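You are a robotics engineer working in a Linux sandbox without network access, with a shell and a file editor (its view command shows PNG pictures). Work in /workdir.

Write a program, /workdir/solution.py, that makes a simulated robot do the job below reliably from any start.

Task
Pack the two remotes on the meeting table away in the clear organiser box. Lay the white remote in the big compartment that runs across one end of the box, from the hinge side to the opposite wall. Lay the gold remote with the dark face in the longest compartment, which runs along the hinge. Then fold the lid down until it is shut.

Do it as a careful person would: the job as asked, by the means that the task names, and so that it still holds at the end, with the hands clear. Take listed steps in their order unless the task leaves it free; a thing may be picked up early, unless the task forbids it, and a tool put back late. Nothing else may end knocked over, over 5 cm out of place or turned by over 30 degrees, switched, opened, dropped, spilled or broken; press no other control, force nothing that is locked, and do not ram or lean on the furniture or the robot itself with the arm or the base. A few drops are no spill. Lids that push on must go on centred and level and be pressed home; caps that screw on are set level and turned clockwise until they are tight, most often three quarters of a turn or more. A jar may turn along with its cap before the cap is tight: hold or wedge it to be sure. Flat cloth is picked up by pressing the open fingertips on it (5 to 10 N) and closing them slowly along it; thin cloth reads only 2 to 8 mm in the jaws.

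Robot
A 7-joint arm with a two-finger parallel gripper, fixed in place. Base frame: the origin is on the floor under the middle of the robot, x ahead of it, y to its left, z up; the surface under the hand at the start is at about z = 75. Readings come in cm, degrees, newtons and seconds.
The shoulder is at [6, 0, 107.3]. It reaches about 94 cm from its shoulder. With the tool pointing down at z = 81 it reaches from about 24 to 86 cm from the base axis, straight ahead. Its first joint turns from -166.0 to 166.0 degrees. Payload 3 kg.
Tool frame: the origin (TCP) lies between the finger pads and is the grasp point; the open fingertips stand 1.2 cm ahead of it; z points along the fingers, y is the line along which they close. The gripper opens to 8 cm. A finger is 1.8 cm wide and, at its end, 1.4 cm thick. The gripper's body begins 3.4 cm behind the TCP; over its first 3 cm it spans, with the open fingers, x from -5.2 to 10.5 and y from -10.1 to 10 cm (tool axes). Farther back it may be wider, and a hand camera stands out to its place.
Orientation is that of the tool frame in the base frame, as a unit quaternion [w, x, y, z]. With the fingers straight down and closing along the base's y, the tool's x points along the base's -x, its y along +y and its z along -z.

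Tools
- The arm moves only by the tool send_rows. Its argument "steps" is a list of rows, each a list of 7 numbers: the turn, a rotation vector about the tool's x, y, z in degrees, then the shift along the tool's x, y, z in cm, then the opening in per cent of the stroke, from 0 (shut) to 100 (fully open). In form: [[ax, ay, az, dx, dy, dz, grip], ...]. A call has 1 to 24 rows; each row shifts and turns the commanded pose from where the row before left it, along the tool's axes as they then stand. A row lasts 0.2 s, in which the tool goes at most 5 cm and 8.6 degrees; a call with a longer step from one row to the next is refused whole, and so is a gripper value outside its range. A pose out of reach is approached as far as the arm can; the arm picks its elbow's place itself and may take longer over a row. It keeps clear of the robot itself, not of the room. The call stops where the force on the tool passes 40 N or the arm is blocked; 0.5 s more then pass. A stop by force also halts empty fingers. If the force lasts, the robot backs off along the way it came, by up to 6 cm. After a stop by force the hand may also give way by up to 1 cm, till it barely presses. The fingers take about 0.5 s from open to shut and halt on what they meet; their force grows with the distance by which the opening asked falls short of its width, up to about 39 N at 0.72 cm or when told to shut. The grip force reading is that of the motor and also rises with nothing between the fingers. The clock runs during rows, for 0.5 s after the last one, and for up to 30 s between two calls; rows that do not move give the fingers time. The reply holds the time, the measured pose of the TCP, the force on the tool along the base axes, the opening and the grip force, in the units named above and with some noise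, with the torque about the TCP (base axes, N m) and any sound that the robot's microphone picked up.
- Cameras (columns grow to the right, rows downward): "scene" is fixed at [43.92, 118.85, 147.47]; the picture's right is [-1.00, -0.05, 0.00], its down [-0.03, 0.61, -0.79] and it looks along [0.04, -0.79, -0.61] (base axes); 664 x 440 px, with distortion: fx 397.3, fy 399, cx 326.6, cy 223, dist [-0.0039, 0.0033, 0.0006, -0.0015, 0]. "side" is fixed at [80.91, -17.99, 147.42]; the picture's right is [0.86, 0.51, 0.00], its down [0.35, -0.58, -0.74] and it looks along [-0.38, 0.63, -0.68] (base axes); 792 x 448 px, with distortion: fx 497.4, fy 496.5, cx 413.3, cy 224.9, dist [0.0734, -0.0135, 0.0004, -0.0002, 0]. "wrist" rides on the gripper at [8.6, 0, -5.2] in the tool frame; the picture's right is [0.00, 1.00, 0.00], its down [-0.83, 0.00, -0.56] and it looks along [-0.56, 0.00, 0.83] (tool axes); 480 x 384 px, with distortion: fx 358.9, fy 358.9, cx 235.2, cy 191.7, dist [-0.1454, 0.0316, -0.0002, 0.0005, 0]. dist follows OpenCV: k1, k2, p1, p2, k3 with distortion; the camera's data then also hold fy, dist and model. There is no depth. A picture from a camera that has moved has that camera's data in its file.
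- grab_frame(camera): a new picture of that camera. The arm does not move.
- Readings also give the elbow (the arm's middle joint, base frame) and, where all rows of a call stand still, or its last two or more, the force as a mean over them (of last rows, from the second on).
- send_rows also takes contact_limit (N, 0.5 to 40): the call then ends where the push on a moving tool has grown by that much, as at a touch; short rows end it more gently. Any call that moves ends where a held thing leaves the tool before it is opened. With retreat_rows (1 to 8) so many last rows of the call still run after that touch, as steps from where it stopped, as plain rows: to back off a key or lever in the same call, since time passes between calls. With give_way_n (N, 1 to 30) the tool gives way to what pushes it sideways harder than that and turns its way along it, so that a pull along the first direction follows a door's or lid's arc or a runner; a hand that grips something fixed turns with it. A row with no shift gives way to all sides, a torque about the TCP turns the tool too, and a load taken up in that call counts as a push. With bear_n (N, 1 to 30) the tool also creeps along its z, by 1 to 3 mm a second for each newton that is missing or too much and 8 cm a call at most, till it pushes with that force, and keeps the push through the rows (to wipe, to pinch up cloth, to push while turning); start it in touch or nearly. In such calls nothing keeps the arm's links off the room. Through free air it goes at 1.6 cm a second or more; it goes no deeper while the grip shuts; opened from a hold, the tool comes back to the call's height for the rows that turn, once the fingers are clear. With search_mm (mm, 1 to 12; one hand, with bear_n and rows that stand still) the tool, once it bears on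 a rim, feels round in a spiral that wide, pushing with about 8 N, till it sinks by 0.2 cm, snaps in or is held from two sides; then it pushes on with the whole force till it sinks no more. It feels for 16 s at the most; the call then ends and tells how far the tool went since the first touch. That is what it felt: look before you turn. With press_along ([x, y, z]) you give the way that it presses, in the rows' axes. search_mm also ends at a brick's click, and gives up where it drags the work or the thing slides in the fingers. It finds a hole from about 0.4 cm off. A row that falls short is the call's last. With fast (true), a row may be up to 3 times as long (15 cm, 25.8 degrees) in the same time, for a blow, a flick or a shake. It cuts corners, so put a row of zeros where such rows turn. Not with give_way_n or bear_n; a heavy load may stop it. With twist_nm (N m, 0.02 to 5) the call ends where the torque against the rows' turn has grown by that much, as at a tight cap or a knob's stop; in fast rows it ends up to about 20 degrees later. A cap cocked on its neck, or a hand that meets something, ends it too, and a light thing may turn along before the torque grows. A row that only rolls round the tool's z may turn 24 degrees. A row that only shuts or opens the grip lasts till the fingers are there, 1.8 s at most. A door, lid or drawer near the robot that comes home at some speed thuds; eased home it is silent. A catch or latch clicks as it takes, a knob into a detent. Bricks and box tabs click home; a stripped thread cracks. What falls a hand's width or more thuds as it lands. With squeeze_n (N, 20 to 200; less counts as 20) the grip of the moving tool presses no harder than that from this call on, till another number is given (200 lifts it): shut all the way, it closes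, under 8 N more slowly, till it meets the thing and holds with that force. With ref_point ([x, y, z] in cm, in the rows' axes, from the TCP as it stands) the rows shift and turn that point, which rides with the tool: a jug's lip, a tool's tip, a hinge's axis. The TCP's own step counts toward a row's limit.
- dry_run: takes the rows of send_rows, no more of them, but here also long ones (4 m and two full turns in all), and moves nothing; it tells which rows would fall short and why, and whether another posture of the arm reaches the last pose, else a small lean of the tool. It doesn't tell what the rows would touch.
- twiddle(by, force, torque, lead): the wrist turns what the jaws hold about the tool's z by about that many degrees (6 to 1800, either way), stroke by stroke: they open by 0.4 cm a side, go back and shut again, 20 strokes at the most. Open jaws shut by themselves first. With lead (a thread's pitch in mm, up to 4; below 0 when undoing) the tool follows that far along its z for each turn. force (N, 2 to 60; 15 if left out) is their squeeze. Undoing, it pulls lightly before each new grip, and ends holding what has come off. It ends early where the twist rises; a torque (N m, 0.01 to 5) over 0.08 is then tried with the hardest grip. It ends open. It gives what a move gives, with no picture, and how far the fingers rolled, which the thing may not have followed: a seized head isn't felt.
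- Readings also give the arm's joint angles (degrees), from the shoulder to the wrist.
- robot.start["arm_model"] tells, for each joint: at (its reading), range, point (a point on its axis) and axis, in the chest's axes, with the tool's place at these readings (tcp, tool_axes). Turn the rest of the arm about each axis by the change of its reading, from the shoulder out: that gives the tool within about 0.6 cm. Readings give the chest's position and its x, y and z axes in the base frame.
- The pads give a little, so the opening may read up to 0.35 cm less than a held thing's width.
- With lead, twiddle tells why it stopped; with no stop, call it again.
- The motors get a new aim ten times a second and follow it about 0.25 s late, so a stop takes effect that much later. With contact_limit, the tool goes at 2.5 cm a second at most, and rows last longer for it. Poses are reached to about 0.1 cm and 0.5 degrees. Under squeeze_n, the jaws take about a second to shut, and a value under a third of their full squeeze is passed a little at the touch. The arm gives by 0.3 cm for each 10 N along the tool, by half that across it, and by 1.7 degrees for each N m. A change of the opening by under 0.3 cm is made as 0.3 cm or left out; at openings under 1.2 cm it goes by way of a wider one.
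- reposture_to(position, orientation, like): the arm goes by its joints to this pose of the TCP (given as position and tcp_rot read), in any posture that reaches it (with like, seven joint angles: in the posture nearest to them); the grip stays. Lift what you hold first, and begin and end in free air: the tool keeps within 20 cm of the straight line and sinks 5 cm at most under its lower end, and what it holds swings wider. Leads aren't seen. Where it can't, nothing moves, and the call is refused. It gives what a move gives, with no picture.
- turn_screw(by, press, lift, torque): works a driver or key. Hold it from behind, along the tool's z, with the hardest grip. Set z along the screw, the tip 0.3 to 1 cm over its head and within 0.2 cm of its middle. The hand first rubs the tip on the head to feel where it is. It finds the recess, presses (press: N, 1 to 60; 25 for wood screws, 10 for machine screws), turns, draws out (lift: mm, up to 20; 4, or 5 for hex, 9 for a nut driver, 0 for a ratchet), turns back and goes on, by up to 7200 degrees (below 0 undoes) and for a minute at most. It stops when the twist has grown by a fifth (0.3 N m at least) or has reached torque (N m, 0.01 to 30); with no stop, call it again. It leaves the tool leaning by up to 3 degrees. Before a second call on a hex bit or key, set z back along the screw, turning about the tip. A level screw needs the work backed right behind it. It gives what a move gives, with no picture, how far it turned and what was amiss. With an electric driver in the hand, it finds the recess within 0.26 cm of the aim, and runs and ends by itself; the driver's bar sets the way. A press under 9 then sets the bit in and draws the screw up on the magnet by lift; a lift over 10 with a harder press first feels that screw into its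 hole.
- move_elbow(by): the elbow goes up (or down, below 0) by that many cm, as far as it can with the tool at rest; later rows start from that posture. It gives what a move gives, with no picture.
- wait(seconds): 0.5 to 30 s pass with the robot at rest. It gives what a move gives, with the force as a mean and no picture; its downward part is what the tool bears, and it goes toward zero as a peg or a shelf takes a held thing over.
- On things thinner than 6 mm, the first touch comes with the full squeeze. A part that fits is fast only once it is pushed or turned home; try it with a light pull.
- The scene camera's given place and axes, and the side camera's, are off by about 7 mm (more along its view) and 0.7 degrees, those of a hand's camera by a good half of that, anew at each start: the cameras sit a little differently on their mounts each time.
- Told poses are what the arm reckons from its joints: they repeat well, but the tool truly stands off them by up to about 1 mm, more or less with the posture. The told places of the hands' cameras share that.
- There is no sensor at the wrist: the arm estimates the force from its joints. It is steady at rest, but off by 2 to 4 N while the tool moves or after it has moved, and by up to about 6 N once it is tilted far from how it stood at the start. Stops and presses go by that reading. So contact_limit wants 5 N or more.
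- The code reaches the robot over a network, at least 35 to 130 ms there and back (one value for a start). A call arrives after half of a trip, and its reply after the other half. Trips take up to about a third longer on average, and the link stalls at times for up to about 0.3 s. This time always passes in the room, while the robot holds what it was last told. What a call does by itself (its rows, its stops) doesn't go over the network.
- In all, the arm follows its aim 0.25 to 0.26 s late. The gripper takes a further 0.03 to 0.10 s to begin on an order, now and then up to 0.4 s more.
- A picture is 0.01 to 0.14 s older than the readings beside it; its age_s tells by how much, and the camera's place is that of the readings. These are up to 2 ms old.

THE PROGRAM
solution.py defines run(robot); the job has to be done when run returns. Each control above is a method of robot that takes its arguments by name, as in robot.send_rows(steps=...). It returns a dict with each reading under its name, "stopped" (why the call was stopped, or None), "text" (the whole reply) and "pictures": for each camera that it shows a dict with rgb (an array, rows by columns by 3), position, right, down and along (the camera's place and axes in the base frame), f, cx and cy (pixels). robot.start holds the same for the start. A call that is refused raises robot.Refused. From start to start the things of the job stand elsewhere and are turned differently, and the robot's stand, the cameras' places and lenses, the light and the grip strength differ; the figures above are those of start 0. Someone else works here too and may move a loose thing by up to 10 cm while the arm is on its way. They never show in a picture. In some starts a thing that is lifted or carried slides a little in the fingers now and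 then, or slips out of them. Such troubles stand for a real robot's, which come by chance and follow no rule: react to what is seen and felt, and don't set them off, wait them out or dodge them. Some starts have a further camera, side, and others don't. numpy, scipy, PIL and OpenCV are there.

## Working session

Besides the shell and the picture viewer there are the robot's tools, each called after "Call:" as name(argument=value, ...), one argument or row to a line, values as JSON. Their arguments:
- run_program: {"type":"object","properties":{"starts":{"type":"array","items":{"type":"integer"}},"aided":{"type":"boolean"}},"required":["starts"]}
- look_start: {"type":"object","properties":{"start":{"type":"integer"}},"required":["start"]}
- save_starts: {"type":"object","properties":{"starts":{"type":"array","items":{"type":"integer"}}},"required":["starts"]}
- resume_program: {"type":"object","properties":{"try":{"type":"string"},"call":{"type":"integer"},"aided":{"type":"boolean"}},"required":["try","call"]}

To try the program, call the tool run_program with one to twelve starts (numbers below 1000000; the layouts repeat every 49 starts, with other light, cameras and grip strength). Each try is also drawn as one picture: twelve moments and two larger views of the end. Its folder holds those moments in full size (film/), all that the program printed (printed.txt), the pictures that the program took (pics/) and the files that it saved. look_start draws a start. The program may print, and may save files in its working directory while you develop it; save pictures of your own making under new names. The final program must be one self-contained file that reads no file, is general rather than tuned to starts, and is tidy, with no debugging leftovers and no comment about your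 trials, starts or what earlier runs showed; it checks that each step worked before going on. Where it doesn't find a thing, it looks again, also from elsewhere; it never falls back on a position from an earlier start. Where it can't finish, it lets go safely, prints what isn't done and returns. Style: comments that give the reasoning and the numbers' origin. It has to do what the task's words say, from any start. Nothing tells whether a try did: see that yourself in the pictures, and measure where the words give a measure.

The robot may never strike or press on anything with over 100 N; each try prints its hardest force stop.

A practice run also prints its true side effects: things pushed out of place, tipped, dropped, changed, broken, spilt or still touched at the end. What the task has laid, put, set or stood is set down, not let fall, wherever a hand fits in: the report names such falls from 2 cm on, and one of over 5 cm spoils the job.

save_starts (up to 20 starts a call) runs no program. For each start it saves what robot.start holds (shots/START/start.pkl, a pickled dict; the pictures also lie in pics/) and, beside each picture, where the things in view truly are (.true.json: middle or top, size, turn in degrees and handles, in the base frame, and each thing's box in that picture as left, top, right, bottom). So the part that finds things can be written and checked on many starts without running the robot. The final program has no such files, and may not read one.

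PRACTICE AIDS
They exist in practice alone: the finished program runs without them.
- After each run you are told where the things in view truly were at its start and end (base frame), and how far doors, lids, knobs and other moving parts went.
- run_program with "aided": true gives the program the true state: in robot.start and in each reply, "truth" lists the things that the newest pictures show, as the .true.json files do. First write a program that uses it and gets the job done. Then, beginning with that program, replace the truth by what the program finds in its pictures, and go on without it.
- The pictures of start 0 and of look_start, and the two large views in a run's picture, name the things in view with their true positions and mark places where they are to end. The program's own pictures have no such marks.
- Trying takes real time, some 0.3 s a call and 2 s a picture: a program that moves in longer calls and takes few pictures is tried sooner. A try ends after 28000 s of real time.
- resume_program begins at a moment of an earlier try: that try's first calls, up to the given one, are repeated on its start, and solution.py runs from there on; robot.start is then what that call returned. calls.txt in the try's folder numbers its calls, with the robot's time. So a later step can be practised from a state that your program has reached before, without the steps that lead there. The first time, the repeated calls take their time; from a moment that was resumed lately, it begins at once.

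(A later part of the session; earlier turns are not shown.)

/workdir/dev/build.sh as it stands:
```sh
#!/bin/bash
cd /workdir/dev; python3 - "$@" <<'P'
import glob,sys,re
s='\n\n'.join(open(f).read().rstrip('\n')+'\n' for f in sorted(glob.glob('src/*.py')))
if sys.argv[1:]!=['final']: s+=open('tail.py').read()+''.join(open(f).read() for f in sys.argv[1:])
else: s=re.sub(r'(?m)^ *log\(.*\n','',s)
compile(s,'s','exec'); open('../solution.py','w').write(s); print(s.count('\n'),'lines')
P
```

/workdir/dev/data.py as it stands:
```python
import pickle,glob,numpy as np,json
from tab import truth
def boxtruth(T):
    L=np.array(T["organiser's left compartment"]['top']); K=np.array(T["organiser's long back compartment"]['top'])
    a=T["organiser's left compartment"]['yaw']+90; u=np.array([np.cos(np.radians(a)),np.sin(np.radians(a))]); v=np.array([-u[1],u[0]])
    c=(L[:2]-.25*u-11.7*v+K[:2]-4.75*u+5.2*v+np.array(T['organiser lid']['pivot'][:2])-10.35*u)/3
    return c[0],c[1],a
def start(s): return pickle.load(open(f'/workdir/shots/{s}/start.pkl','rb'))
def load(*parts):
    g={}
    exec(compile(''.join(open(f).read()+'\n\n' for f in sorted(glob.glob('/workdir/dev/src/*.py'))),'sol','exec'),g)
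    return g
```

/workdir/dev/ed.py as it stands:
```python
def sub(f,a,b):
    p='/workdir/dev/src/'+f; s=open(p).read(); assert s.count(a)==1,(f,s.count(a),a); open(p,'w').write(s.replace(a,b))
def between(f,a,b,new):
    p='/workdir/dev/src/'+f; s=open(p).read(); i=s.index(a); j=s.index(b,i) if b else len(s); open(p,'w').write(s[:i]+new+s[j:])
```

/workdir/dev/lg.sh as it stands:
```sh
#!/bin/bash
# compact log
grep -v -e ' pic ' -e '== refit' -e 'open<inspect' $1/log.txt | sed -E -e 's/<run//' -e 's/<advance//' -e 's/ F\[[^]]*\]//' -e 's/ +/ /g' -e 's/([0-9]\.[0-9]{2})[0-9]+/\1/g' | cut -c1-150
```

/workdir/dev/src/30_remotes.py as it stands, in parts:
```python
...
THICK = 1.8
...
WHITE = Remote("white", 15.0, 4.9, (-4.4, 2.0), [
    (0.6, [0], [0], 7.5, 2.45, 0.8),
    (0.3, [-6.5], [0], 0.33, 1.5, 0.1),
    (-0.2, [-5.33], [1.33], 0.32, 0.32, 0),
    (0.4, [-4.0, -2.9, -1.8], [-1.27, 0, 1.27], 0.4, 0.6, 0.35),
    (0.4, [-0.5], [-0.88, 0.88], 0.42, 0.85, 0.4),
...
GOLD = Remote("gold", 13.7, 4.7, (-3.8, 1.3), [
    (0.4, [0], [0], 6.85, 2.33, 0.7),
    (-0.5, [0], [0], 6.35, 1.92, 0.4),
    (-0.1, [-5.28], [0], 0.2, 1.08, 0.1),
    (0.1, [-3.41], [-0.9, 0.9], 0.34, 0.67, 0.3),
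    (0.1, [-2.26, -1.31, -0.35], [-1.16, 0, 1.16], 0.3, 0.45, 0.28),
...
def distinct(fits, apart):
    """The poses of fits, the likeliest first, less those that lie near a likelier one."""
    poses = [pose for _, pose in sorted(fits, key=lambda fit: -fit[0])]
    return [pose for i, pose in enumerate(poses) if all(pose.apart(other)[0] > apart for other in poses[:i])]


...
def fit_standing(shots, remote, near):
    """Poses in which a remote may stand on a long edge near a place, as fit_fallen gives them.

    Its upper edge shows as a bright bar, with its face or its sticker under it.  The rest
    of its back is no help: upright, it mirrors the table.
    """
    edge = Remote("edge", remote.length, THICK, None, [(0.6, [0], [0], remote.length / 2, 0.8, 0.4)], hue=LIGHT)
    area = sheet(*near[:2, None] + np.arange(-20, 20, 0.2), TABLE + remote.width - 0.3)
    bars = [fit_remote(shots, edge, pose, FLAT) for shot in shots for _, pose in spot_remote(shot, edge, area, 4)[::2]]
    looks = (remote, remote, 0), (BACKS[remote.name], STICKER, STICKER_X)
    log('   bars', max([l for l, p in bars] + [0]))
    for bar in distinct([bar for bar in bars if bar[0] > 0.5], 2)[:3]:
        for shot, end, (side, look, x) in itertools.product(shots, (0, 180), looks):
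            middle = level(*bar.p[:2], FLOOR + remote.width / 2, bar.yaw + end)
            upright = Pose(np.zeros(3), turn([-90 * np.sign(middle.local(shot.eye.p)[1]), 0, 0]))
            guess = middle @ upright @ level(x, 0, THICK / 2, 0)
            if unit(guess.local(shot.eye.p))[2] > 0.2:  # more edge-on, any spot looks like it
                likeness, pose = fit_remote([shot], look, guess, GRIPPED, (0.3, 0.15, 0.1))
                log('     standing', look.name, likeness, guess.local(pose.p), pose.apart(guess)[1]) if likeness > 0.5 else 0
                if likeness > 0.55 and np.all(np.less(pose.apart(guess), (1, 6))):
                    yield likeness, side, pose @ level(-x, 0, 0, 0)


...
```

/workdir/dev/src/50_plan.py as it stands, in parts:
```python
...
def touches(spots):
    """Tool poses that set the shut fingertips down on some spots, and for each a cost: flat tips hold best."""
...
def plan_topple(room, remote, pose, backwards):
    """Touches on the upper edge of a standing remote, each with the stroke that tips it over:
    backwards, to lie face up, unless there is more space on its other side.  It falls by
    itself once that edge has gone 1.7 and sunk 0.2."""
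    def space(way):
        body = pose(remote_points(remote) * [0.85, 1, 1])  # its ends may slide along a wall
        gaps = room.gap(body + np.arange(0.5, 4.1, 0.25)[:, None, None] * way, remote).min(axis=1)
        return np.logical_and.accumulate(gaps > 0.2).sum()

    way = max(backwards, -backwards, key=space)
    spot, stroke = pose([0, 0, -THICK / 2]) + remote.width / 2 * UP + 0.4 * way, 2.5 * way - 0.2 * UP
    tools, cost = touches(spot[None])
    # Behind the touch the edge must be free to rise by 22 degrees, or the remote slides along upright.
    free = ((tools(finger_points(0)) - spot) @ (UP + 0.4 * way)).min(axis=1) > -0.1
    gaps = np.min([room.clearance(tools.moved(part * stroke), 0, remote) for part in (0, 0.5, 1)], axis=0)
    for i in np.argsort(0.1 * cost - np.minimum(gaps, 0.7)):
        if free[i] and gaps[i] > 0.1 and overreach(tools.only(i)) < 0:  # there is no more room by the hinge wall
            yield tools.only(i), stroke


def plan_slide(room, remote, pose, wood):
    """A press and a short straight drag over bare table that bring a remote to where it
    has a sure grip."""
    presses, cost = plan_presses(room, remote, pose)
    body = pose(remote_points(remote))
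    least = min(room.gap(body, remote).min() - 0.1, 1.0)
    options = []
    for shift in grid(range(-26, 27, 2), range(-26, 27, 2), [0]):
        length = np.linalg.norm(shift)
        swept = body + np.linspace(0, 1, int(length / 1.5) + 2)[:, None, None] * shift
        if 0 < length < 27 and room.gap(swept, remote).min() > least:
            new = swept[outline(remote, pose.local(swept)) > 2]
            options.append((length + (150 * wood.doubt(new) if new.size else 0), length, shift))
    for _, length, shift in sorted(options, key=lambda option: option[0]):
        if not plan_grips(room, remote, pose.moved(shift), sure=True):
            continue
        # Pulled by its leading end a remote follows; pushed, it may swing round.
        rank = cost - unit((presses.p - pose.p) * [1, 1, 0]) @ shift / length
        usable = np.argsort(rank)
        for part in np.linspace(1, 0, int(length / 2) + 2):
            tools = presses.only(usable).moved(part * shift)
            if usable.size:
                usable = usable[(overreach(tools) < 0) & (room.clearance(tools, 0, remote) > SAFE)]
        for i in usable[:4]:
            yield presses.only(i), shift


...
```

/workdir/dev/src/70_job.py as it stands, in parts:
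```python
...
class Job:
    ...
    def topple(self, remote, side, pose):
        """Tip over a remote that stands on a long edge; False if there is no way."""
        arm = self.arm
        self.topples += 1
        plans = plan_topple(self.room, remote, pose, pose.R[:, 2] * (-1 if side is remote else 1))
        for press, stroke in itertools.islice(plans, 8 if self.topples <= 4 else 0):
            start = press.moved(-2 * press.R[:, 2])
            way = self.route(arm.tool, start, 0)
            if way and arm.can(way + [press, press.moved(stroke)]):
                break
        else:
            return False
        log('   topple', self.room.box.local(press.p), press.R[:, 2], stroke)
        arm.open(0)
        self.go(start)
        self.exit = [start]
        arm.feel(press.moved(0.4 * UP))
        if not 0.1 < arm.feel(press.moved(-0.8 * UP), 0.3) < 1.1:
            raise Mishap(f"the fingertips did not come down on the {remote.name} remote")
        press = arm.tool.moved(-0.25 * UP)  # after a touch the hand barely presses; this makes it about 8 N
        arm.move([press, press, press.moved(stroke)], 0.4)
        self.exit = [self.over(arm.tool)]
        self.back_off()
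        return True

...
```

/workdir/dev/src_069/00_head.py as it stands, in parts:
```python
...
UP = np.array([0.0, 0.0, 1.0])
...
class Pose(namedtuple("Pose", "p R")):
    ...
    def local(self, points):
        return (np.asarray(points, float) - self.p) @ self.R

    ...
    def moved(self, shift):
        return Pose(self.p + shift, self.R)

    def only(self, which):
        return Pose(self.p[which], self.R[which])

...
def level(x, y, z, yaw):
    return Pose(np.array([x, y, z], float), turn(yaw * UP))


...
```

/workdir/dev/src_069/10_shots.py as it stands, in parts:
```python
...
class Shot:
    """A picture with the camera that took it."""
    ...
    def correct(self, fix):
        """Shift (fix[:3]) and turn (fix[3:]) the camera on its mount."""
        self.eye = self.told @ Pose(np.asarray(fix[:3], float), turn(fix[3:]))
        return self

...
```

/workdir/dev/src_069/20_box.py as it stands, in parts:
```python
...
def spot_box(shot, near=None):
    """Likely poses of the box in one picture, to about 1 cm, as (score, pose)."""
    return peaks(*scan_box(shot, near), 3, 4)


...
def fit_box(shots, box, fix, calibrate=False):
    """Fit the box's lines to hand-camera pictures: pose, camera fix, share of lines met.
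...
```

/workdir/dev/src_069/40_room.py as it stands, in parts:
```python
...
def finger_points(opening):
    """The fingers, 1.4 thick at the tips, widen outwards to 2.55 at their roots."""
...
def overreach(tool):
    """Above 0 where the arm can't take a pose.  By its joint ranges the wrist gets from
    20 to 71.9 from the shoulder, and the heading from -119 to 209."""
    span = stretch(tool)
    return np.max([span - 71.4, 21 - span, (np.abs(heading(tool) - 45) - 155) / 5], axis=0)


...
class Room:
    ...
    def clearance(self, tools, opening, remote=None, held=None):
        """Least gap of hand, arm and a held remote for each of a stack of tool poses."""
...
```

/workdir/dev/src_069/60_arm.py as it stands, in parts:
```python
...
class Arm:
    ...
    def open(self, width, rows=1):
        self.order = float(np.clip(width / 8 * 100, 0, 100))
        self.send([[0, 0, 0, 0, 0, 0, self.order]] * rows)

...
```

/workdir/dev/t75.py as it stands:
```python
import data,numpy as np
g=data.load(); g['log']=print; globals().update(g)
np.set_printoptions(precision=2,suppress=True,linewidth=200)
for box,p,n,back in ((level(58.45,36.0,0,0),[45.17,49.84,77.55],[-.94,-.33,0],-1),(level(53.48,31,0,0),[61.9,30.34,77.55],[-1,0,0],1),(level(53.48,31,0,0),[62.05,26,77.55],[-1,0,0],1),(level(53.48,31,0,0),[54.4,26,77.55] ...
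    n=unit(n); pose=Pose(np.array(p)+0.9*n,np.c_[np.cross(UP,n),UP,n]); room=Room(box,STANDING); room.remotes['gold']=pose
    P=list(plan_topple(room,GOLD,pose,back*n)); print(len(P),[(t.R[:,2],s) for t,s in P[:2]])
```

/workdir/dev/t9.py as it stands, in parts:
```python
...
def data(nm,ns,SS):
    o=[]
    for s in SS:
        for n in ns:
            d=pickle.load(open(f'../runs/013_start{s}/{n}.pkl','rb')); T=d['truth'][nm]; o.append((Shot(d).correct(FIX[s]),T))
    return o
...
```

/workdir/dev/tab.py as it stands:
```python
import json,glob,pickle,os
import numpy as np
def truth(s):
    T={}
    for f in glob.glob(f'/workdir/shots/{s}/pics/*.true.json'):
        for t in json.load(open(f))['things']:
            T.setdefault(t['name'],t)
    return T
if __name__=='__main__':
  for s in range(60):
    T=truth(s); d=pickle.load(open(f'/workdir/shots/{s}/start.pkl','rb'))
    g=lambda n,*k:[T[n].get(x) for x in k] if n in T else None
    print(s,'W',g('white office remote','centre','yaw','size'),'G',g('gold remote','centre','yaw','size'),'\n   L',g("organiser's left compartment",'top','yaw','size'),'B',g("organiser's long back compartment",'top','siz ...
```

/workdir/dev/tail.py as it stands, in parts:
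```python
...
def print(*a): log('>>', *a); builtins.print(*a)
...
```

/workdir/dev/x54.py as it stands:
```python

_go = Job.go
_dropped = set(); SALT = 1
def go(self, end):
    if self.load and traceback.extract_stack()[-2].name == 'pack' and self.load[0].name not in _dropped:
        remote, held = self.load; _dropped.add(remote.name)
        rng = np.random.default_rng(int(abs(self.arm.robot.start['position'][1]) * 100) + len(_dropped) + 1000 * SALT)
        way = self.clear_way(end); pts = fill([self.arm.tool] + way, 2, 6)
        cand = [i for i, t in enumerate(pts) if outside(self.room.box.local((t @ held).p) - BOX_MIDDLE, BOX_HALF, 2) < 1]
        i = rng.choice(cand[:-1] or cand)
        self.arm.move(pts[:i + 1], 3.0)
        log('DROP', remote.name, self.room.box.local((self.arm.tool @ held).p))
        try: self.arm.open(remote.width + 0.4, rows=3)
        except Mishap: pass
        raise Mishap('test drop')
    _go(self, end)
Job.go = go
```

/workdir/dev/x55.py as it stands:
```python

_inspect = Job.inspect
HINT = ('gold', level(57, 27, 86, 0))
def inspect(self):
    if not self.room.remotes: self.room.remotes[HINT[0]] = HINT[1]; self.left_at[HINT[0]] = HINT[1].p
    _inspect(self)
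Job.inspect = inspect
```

Call:
resume_program(
  try="runs/061_start222",
  call=136,
  aided=true,
)

```text
start 222: the program ran to its end; ended at 761 s after 117 calls; force stops 0; side effects: none; picture: runs/073_start222/film.png
truly, at the start (base frame, cm): white office remote middle [36.6, 65.7, 75.9], turned 60.0 degrees; organiser's left compartment top [53.7, 42.7, 75.2], turned -90.0 degrees; gold remote middle [36.6, 35.5, 75.9], turned -24.0 degrees; organiser's long back compartment top [58.2, 25.8, 75.2], turned -90.0 degrees; organiser lid middle [64.1, 31.0, 90.4], turned to 86.0 degrees (shut 0.0, open 191.0); organiser latch middle [62.0, 31.0, 101.0], turned to 26.0 degrees (shut 0.0, open 80.0); pen barrel middle [51.1, 5.9, 75.6], turned 176.0 degrees; plus key middle [36.0, 32.1, 76.9], slid to -0.0 (shut 0.0, open 0.1); pen cap middle [56.1, 6.5, 75.8], turned 81.0 degrees; lock key middle [36.7, 33.0, 76.9], slid to -0.0 (shut 0.0, open 0.1); pen barrel middle [53.7, 2.1, 75.6], turned 146.0 degrees; pen cap middle [58.1, 8.8, 75.8], turned -96.0 degrees; clean key middle [35.7, 33.4, 76.9], slid to -0.0 (shut 0.0, open 0.1); light key middle [37.1, 33.8, 76.9], slid to -0.0 (shut 0.0, open 0.1); organiser box middle [53.4, 31.0, 77.7], turned -90.0 degrees; quiet key middle [36.1, 34.3, 76.9], slid to -0.0 (shut 0.0, open 0.1)
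truly, at the end (base frame, cm): white office remote middle [53.7, 42.6, 76.1], turned 89.0 degrees; organiser's left compartment top [53.7, 42.7, 75.2], turned -90.0 degrees; gold remote middle [61.6, 26.9, 77.5], turned 2.0 degrees; organiser's long back compartment top [58.2, 25.8, 75.2], turned -90.0 degrees; organiser lid middle [64.1, 31.0, 90.4], turned to 86.0 degrees (shut 0.0, open 191.0); organiser latch middle [62.0, 31.0, 101.0], turned to 26.0 degrees (shut 0.0, open 80.0); pen cap middle [58.1, 8.8, 75.8], turned -96.0 degrees; pen cap middle [56.1, 6.5, 75.8], turned 81.0 degrees; cable port cover middle [85.0, 20.0, 74.4], turned -90.0 degrees; pen barrel middle [53.7, 2.1, 75.6], turned 146.0 degrees; pen barrel middle [51.1, 5.9, 75.6], turned 176.0 degrees; battery cover middle [60.8, 30.6, 77.5], slid to 0.0 (shut 0.0, open 5.4); organiser box middle [53.4, 31.0, 77.7], turned -90.0 degrees
truly, parts that move: organiser lid turns from 0 (shut) to 191 (open) degrees: 86 at the start, 86 to 86 on the way, 86 at the end; organiser latch turns from 0 (shut) to 80 (open) degrees: 26 at the start, 26 to 26 on the way, 26 at the end; plus key slides from 0 (shut) to 1 (open) mm: -0 at the start, -0 to -0 on the way, -0 at the end; lock key slides from 0 (shut) to 1 (open) mm: -0 at the start, -0 to -0 on the way, -0 at the end; clean key slides from 0 (shut) to 1 (open) mm: -0 at the start, -0 to -0 on the way, -0 at the end; light key slides from 0 (shut) to 1 (open) mm: -0 at the start, -0 to -0 on the way, -0 at the end; quiet key slides from 0 (shut) to 1 (open) mm: -0 at the start, -0 to -0 on the way, -0 at the end; turbo key slides from 0 (shut) to 1 (open) mm: -0 at the start, -0 to -0 on the way, -0 at the end
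Giving up: the gold remote was not found
Not done: the gold remote is not in its compartment; the lid is not shut
```

```bash
cd /workdir/dev && ./lg.sh ../runs/073_start222 | grep -v dry | sed -n '/in place white/,$p' | cut -c1-150 | head -18; ls ../runs/073_start222/pics | grep png | sed -n '1,18p' | tr '\n' ' '; python3 - <<'E'
import cv2,numpy as np,glob
fs=sorted(glob.glob('../runs/073_start222/pics/*_wrist.png'))
print(fs[7:11])
ims=[cv2.imread(f) for f in fs[7:11]]
cv2.imwrite('m1.png',np.clip(1.5*np.vstack([np.hstack(ims[:2]),np.hstack(ims[2:])]),0,255).astype(np.uint8))
E
```

```text
 in place white 0.87 [ 0.27 11.73 77. ]
 in place gold 0.41 [ -1.6 -15.19 77. ]
#24 t338.2 looks_at<examine<find n2 p[49.97, 23.23, 107.01] w7.99 q[16, -9, 12, 128, 2, 60, -2] 
 examine gold 0.37 [-6.68 3.17 76.8 ]
#27 t343.2 looks_at<examine<find n14 p[58.75, 19.22, 107.09] w7.99 q[14, 2, 6, 115, 0, 62, -82] 
#30 t376.6 looks_at<examine_standing<find n14 p[43.69, 19.92, 106.84] w7.99 q[13, -22, 14, 141, 6, 60, -5] 
#33 t380.4 looks_at<examine_standing<find n16 p[60.41, 12.45, 107.1] w7.99 q[12, 2, 1, 116, 0, 62, -90] 
#36 t385.5 looks_at<examine_standing<find n22 p[50.74, 30.59, 107.09] w7.99 q[22, -1, 13, 120, 0, 61, 38] 
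#37 t387.9 looks_at<examine_standing<find n9 p[46.78, 38.0, 107.0] w7.99 q[26, 2, 17, 116, 0, 62, 90] 
#40 t393.0 looks_at<examine_standing<find n22 p[60.07, 31.92, 106.92] w7.99 q[14, 15, 18, 100, -5, 66, -36] 
#41 t397.6 looks_at<examine_standing<find n20 p[72.0, 26.44, 107.14] w7.99 q[2, 33, 28, 75, -15, 75, -148] 
 bars 0.46
#44 t412.2 looks_at<examine<find n22 p[29.15, 52.49, 106.85] w7.99 q[28, 6, 40, 113, -5, 62, -21] 
#45 t413.5 looks_at<examine<find n4 p[21.5, 57.38, 107.02] w7.99 q[35, 11, 42, 108, -8, 64, 5] 
 examine gold 0.30 [-25.87 53.86 76.8 ]
#48 t418.2 looks_at<examine<find n14 p[30.51, 61.04, 106.96] w7.99 q[30, 26, 46, 91, -20, 71, -70] 
#51 t442.9 looks_at<examine<find n14 p[-1.64, 21.98, 106.68] w7.99 q[89, -67, 17, 167, 16, 79, -15] 
 examine gold 0.40 [-55.22 -11.07 76.8 ]
164_scene.png 165_side.png 166_wrist.png 171_scene.png 172_side.png 174_wrist.png 176_wrist.png 180_wrist.png 184_wrist.png 185_scene.png 186_side.png 189_wrist.png 192_wrist.png 196_wrist.png 199_wrist.png 203_wrist.png 208_wrist.png 212_wrist.png ['../runs/073_start222/pics/196_wrist.png', '../runs/073_start222/pics/199_wrist.png', '../runs/073_start222/pics/203_wrist.png', '../runs/073_start222/pics/208_wrist.png']
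```

View /workdir/dev/m1.png

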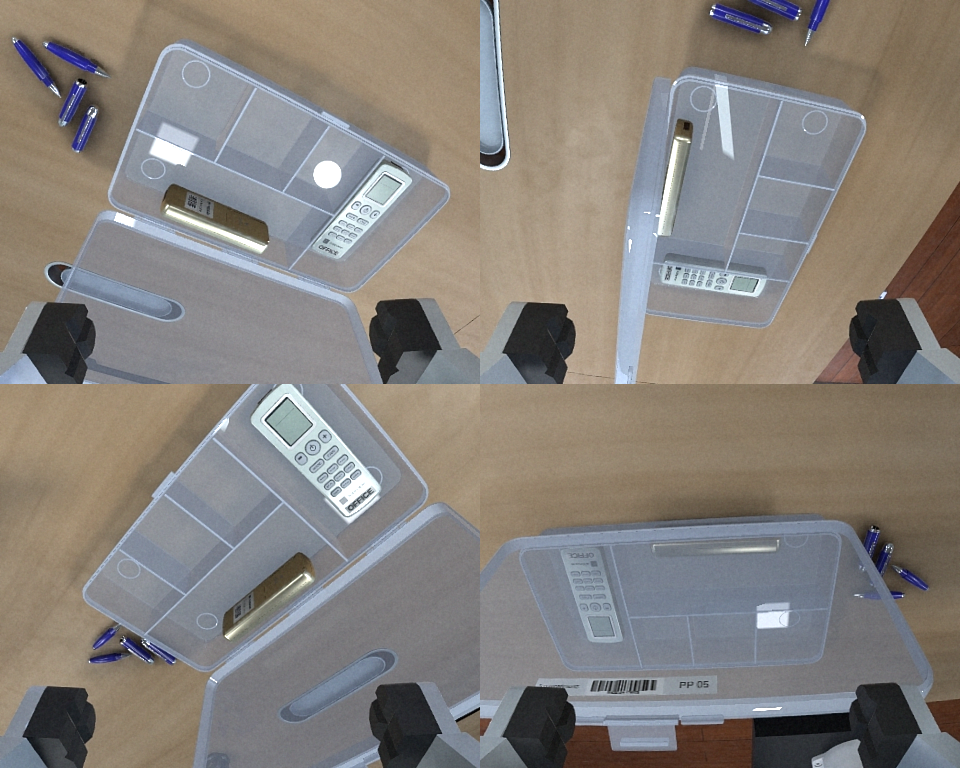

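```bash
cd /workdir/dev && export OMP_NUM_THREADS=1 OPENBLAS_NUM_THREADS=1 && python3 - <<'E'
from ed import *
sub('30_remotes.py','for bar in distinct([bar for bar in bars if bar[0] > 0.5], 2)[:3]:','for bar in distinct(bars, 2)[:3]:')
E
ls ../runs/072_start213/pics | grep wrist.png | head -13 | tr '\n' ' '; cat > t74.py <<'E'
import data,json,numpy as np,cv2,sys,time,glob
g=data.load(); g['log']=lambda *a: print(*a) if 'bars' in a[0] else 0; globals().update(g)
np.set_printoptions(precision=2,suppress=True,linewidth=200)
def rd(f):
    d=json.load(open(f+'.json')); d['rgb']=cv2.imread(f+'.png')[...,::-1]; return Shot(d)
for R,R0,box,near in (('../runs/072_start213/pics/','../runs/069_start213/pics/',level(58.45,36.0,0,0),np.array([43.57,51.65,0])),
    ('../runs/073_start222/pics/','../runs/061_start222/pics/',level(53.48,31.0,0,0),np.array([57,27,0.]))):
    box,fix,met=fit_box([rd(R0+f+'_wrist') for f in ('006','008','012')],box,np.zeros(6),True)
    fs=sorted(glob.glob(R+'*_wrist.png'))[5:11]
    S=[rd(f[:-4]).correct(fix) for f in fs]
    for name,T,rem in (('steep',S[:2],GOLD),('obl',S[2:],GOLD),('all',S,GOLD),('white all',S,WHITE)):
        t=time.time(); F=list(fit_standing(T,rem,near)); print(name,[(round(float(l),2),sd is rem,p([0,0,-.9])[:2]) for l,sd,p in F],round(time.time()-t))
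E
python3 t74.py | sed 's/array//g'
```

```text
203_wrist.png 211_wrist.png 213_wrist.png 217_wrist.png 221_wrist.png 226_wrist.png 229_wrist.png 233_wrist.png 236_wrist.png 240_wrist.png 245_wrist.png 259_wrist.png 264_wrist.png    bars 0.6844281
steep [(0.66, True, ([45.21, 49.88]))] 6
   bars 0.6098297
obl [(0.67, True, ([45.11, 49.83])), (0.71, True, ([45.2 , 49.76])), (0.71, False, ([45.28, 49.63]))] 17
   bars 0.62915087
all [(0.66, True, ([45.21, 49.89])), (0.67, True, ([45.11, 49.83])), (0.71, True, ([45.2 , 49.76])), (0.71, False, ([45.28, 49.63]))] 28
   bars 0.62446594
white all [(0.66, False, ([44.83, 50.55])), (0.66, False, ([44.72, 50.39])), (0.67, False, ([44.16, 50.94])), (0.58, False, ([45.86, 46.07]))] 25
   bars 0.5991396
steep [(0.77, False, ([61.84, 26.96]))] 6
   bars 0.501615
obl [(0.78, False, ([61.74, 26.98])), (0.78, False, ([61.78, 26.91]))] 17
   bars 0.49179387
all [(0.77, False, ([61.86, 26.96])), (0.78, False, ([61.77, 26.98])), (0.78, False, ([61.78, 26.91]))] 30
   bars 0.48518658
white all [] 21
```

```bash
cd /workdir/dev && export OMP_NUM_THREADS=1 OPENBLAS_NUM_THREADS=1 && ls -d ../runs/06[67]_* | tr '\n' ' '; cat > t77.py <<'E'
import data,json,numpy as np,cv2,sys,time,glob
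g=data.load(); g['log']=lambda *a: 0; globals().update(g)
np.set_printoptions(precision=2,suppress=True,linewidth=200)
def rd(f):
    d=json.load(open(f+'.json')); d['rgb']=cv2.imread(f+'.png')[...,::-1]; return Shot(d)
for R in sorted(glob.glob('../runs/066_*'))[int(sys.argv[1])::2]:
    fs=sorted(glob.glob(R+'/pics/*_wrist.png')); S=[rd(f[:-4]) for f in fs[1:5]]
    gs=spot_box(rd(sorted(glob.glob(R+'/pics/*_scene.png'))[0][:-4])); box=spot_box(S[0],gs[0][1])[0][1]
    box,fix,met=fit_box(S[:3],box,np.zeros(6),True); S=[s.correct(fix) for s in S]
    out=[]
    for rem in (GOLD,WHITE):
        F=list(fit_standing(S,rem,box([2,0,0]))); out.append([(round(float(l),2),sd is rem,box.local(p([0,0,-.9]))[:2]) for l,sd,p in F])
    print(R[-3:],round(met,2),out,flush=True)
E
(timeout 550 python3 t77.py 0 > a.txt 2>&1 & timeout 550 python3 t77.py 1 > b.txt 2>&1; wait); cat a.txt b.txt | sed 's/array//g'
```

```text
../runs/066_start236 ../runs/066_start237 ../runs/066_start238 ../runs/066_start239 ../runs/066_start240 ../runs/066_start241 ../runs/066_start242 ../runs/066_start243 ../runs/066_start244 ../runs/066_start245 ../runs/066_start246 ../runs/066_start247 ../runs/067_start238 236 0.93 [[], []]
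238 0.93 [[], []]
240 0.94 [[], []]
242 0.94 [[], []]
244 0.96 [[], []]
246 0.94 [[], []]
237 0.94 [[], []]
239 0.94 [[], []]
241 0.98 [[], []]
243 0.92 [[], []]
245 0.98 [[], []]
247 0.95 [[], []]
```

```bash
cd /workdir/dev && export OMP_NUM_THREADS=1 OPENBLAS_NUM_THREADS=1 && python3 - <<'E'
from ed import *
between('50_plan.py','    spot, stroke = pose([0, 0, -THICK / 2])','def plan_slide','''    stroke = 2.5 * way - 0.2 * UP
    for spot in pose([0, 0, -THICK / 2]) + remote.width / 2 * UP + np.outer([0.4, 0.65], way):
        tools, cost = touches(spot[None])
        # Behind the touch the edge must be free to rise by 22 degrees, or the remote slides along upright.
        free = ((tools(finger_points(0)) - spot) @ (UP + 0.4 * way)).min(axis=1) > -0.1
        gaps = np.min([room.clearance(tools.moved(part * stroke), 0, remote) for part in (0, 0.5, 1)], axis=0)
        for i in np.argsort(0.1 * cost - np.minimum(gaps, 0.7))[:4]:
            if free[i] and gaps[i] > 0.1 and overreach(tools.only(i)) < 0:  # there is no more room by the hinge wall
                yield tools.only(i), stroke


''')
sub('50_plan.py','''        for i in np.argsort(0.1 * cost - np.minimum(gaps, 0.7))[:4]:
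            if free[i] and gaps[i] > 0.1 and overreach(tools.only(i)) < 0:  # there is no more room by the hinge wall
                yield tools.only(i), stroke
''','''        usable = free & (overreach(tools) < 0) & (gaps > 0.1)  # by the hinge wall there is no more room than that
        for i in sorted(np.flatnonzero(usable), key=lambda i: 0.1 * cost[i] - min(gaps[i], 0.7))[:8]:
            yield tools.only(i), stroke
''')
sub('70_job.py','for press, stroke in itertools.islice(plans, 8 if self.topples <= 4 else 0):','for press, stroke in plans if self.topples <= 4 else []:')
E
python3 t75.py | sed 's/array//g'; ./build.sh x51.py x55.py
```

```text
16 [(([-0.17, -0.04, -0.98]), ([-2.36, -0.83, -0.2 ])), (([-0.17, -0.04, -0.98]), ([-2.36, -0.83, -0.2 ]))]
7 [(([ 0.54, -0.21, -0.81]), ([-2.5,  0. , -0.2])), (([ 0.5 , -0.  , -0.87]), ([-2.5,  0. , -0.2]))]
3 [(([ 0.5 , -0.  , -0.87]), ([-2.5,  0. , -0.2])), (([ 0.54, -0.21, -0.81]), ([-2.5,  0. , -0.2]))]
16 [(([ 0.34, -0.  , -0.94]), ([ 2.5, -0. , -0.2])), (([ 0.21,  0.12, -0.97]), ([ 2.5, -0. , -0.2]))]
13 [(([ 0.5 , -0.  , -0.87]), ([ 2.5, -0. , -0.2])), (([ 0.52,  0.04, -0.85]), ([ 2.5, -0. , -0.2]))]
16 [(([-0.17,  0.  , -0.98]), ([-2.5,  0. , -0.2])), (([-0.17,  0.  , -0.98]), ([-2.5,  0. , -0.2]))]
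1891 lines
```

Call:
resume_program(
  try="runs/061_start222",
  call=136,
  aided=true,
)

```text
start 222: the program ran to its end; ended at 479 s after 76 calls; force stops 0; side effects: none; picture: runs/074_start222/film.png
truly, at the start (base frame, cm): white office remote middle [36.6, 65.7, 75.9], turned 60.0 degrees; organiser's left compartment top [53.7, 42.7, 75.2], turned -90.0 degrees; gold remote middle [36.6, 35.5, 75.9], turned -24.0 degrees; organiser's long back compartment top [58.2, 25.8, 75.2], turned -90.0 degrees; organiser lid middle [64.1, 31.0, 90.4], turned to 86.0 degrees (shut 0.0, open 191.0); organiser latch middle [62.0, 31.0, 101.0], turned to 26.0 degrees (shut 0.0, open 80.0); pen barrel middle [51.1, 5.9, 75.6], turned 176.0 degrees; plus key middle [36.0, 32.1, 76.9], slid to -0.0 (shut 0.0, open 0.1); pen cap middle [56.1, 6.5, 75.8], turned 81.0 degrees; lock key middle [36.7, 33.0, 76.9], slid to -0.0 (shut 0.0, open 0.1); pen barrel middle [53.7, 2.1, 75.6], turned 146.0 degrees; pen cap middle [58.1, 8.8, 75.8], turned -96.0 degrees; clean key middle [35.7, 33.4, 76.9], slid to -0.0 (shut 0.0, open 0.1); light key middle [37.1, 33.8, 76.9], slid to -0.0 (shut 0.0, open 0.1); organiser box middle [53.4, 31.0, 77.7], turned -90.0 degrees; quiet key middle [36.1, 34.3, 76.9], slid to -0.0 (shut 0.0, open 0.1)
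truly, at the end (base frame, cm): white office remote middle [53.7, 42.7, 76.1], turned 89.0 degrees; organiser's left compartment top [53.8, 42.7, 75.2], turned -90.0 degrees; gold remote middle [59.1, 26.8, 76.1], turned -178.0 degrees; organiser's long back compartment top [58.2, 25.8, 75.2], turned -90.0 degrees; organiser lid middle [53.7, 31.0, 81.3], turned to -0.0 degrees (shut 0.0, open 191.0); organiser latch middle [43.0, 31.0, 80.0], turned to 26.0 degrees (shut 0.0, open 80.0); organiser box middle [53.5, 31.0, 77.7], turned -90.0 degrees; power key middle [58.0, 25.9, 77.1], slid to -0.0 (shut 0.0, open 0.1); turbo key middle [57.9, 27.1, 77.1], slid to -0.0 (shut 0.0, open 0.1); lock key middle [57.9, 28.9, 77.1], slid to -0.0 (shut 0.0, open 0.1); plus key middle [58.1, 30.1, 77.1], slid to -0.0 (shut 0.0, open 0.1); fan key middle [59.1, 25.9, 77.1], slid to -0.0 (shut 0.0, open 0.1); sleep key middle [59.1, 27.1, 77.1], slid to -0.0 (shut 0.0, open 0.1); mode key middle [60.3, 26.0, 77.1], slid to -0.0 (shut 0.0, open 0.1); minus key middle [59.9, 30.1, 77.1], slid to -0.0 (shut 0.0, open 0.1); minus key middle [52.4, 41.2, 77.1], slid to -0.0 (shut 0.0, open 0.1)
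truly, parts that move: organiser lid turns from 0 (shut) to 191 (open) degrees: 86 at the start, -0 to 86.2 on the way, -0 at the end; organiser latch turns from 0 (shut) to 80 (open) degrees: 26 at the start, 26 to 26 on the way, 26 at the end; plus key slides from 0 (shut) to 1 (open) mm: -0 at the start, -0 to -0 on the way, -0 at the end; lock key slides from 0 (shut) to 1 (open) mm: -0 at the start, -0 to -0 on the way, -0 at the end; clean key slides from 0 (shut) to 1 (open) mm: -0 at the start, -0 to -0 on the way, -0 at the end; light key slides from 0 (shut) to 1 (open) mm: -0 at the start, -0 to -0 on the way, -0 at the end; quiet key slides from 0 (shut) to 1 (open) mm: -0 at the start, -0 to -0 on the way, -0 at the end; battery cover slides from 0 (shut) to 54 (open) mm: 0 at the start, 0 to 0 on the way, 0 at the end
```

```bash
cd /workdir/dev && rm -rf src_074 && cp -r src src_074 && sed -i 's/SALT = 1/SALT = 2/; s/BOX_HALF, 2) < 1\]/BOX_HALF, 2) < 2.5]/' x54.py && ./build.sh x54.py
```

```text
1887 lines
```

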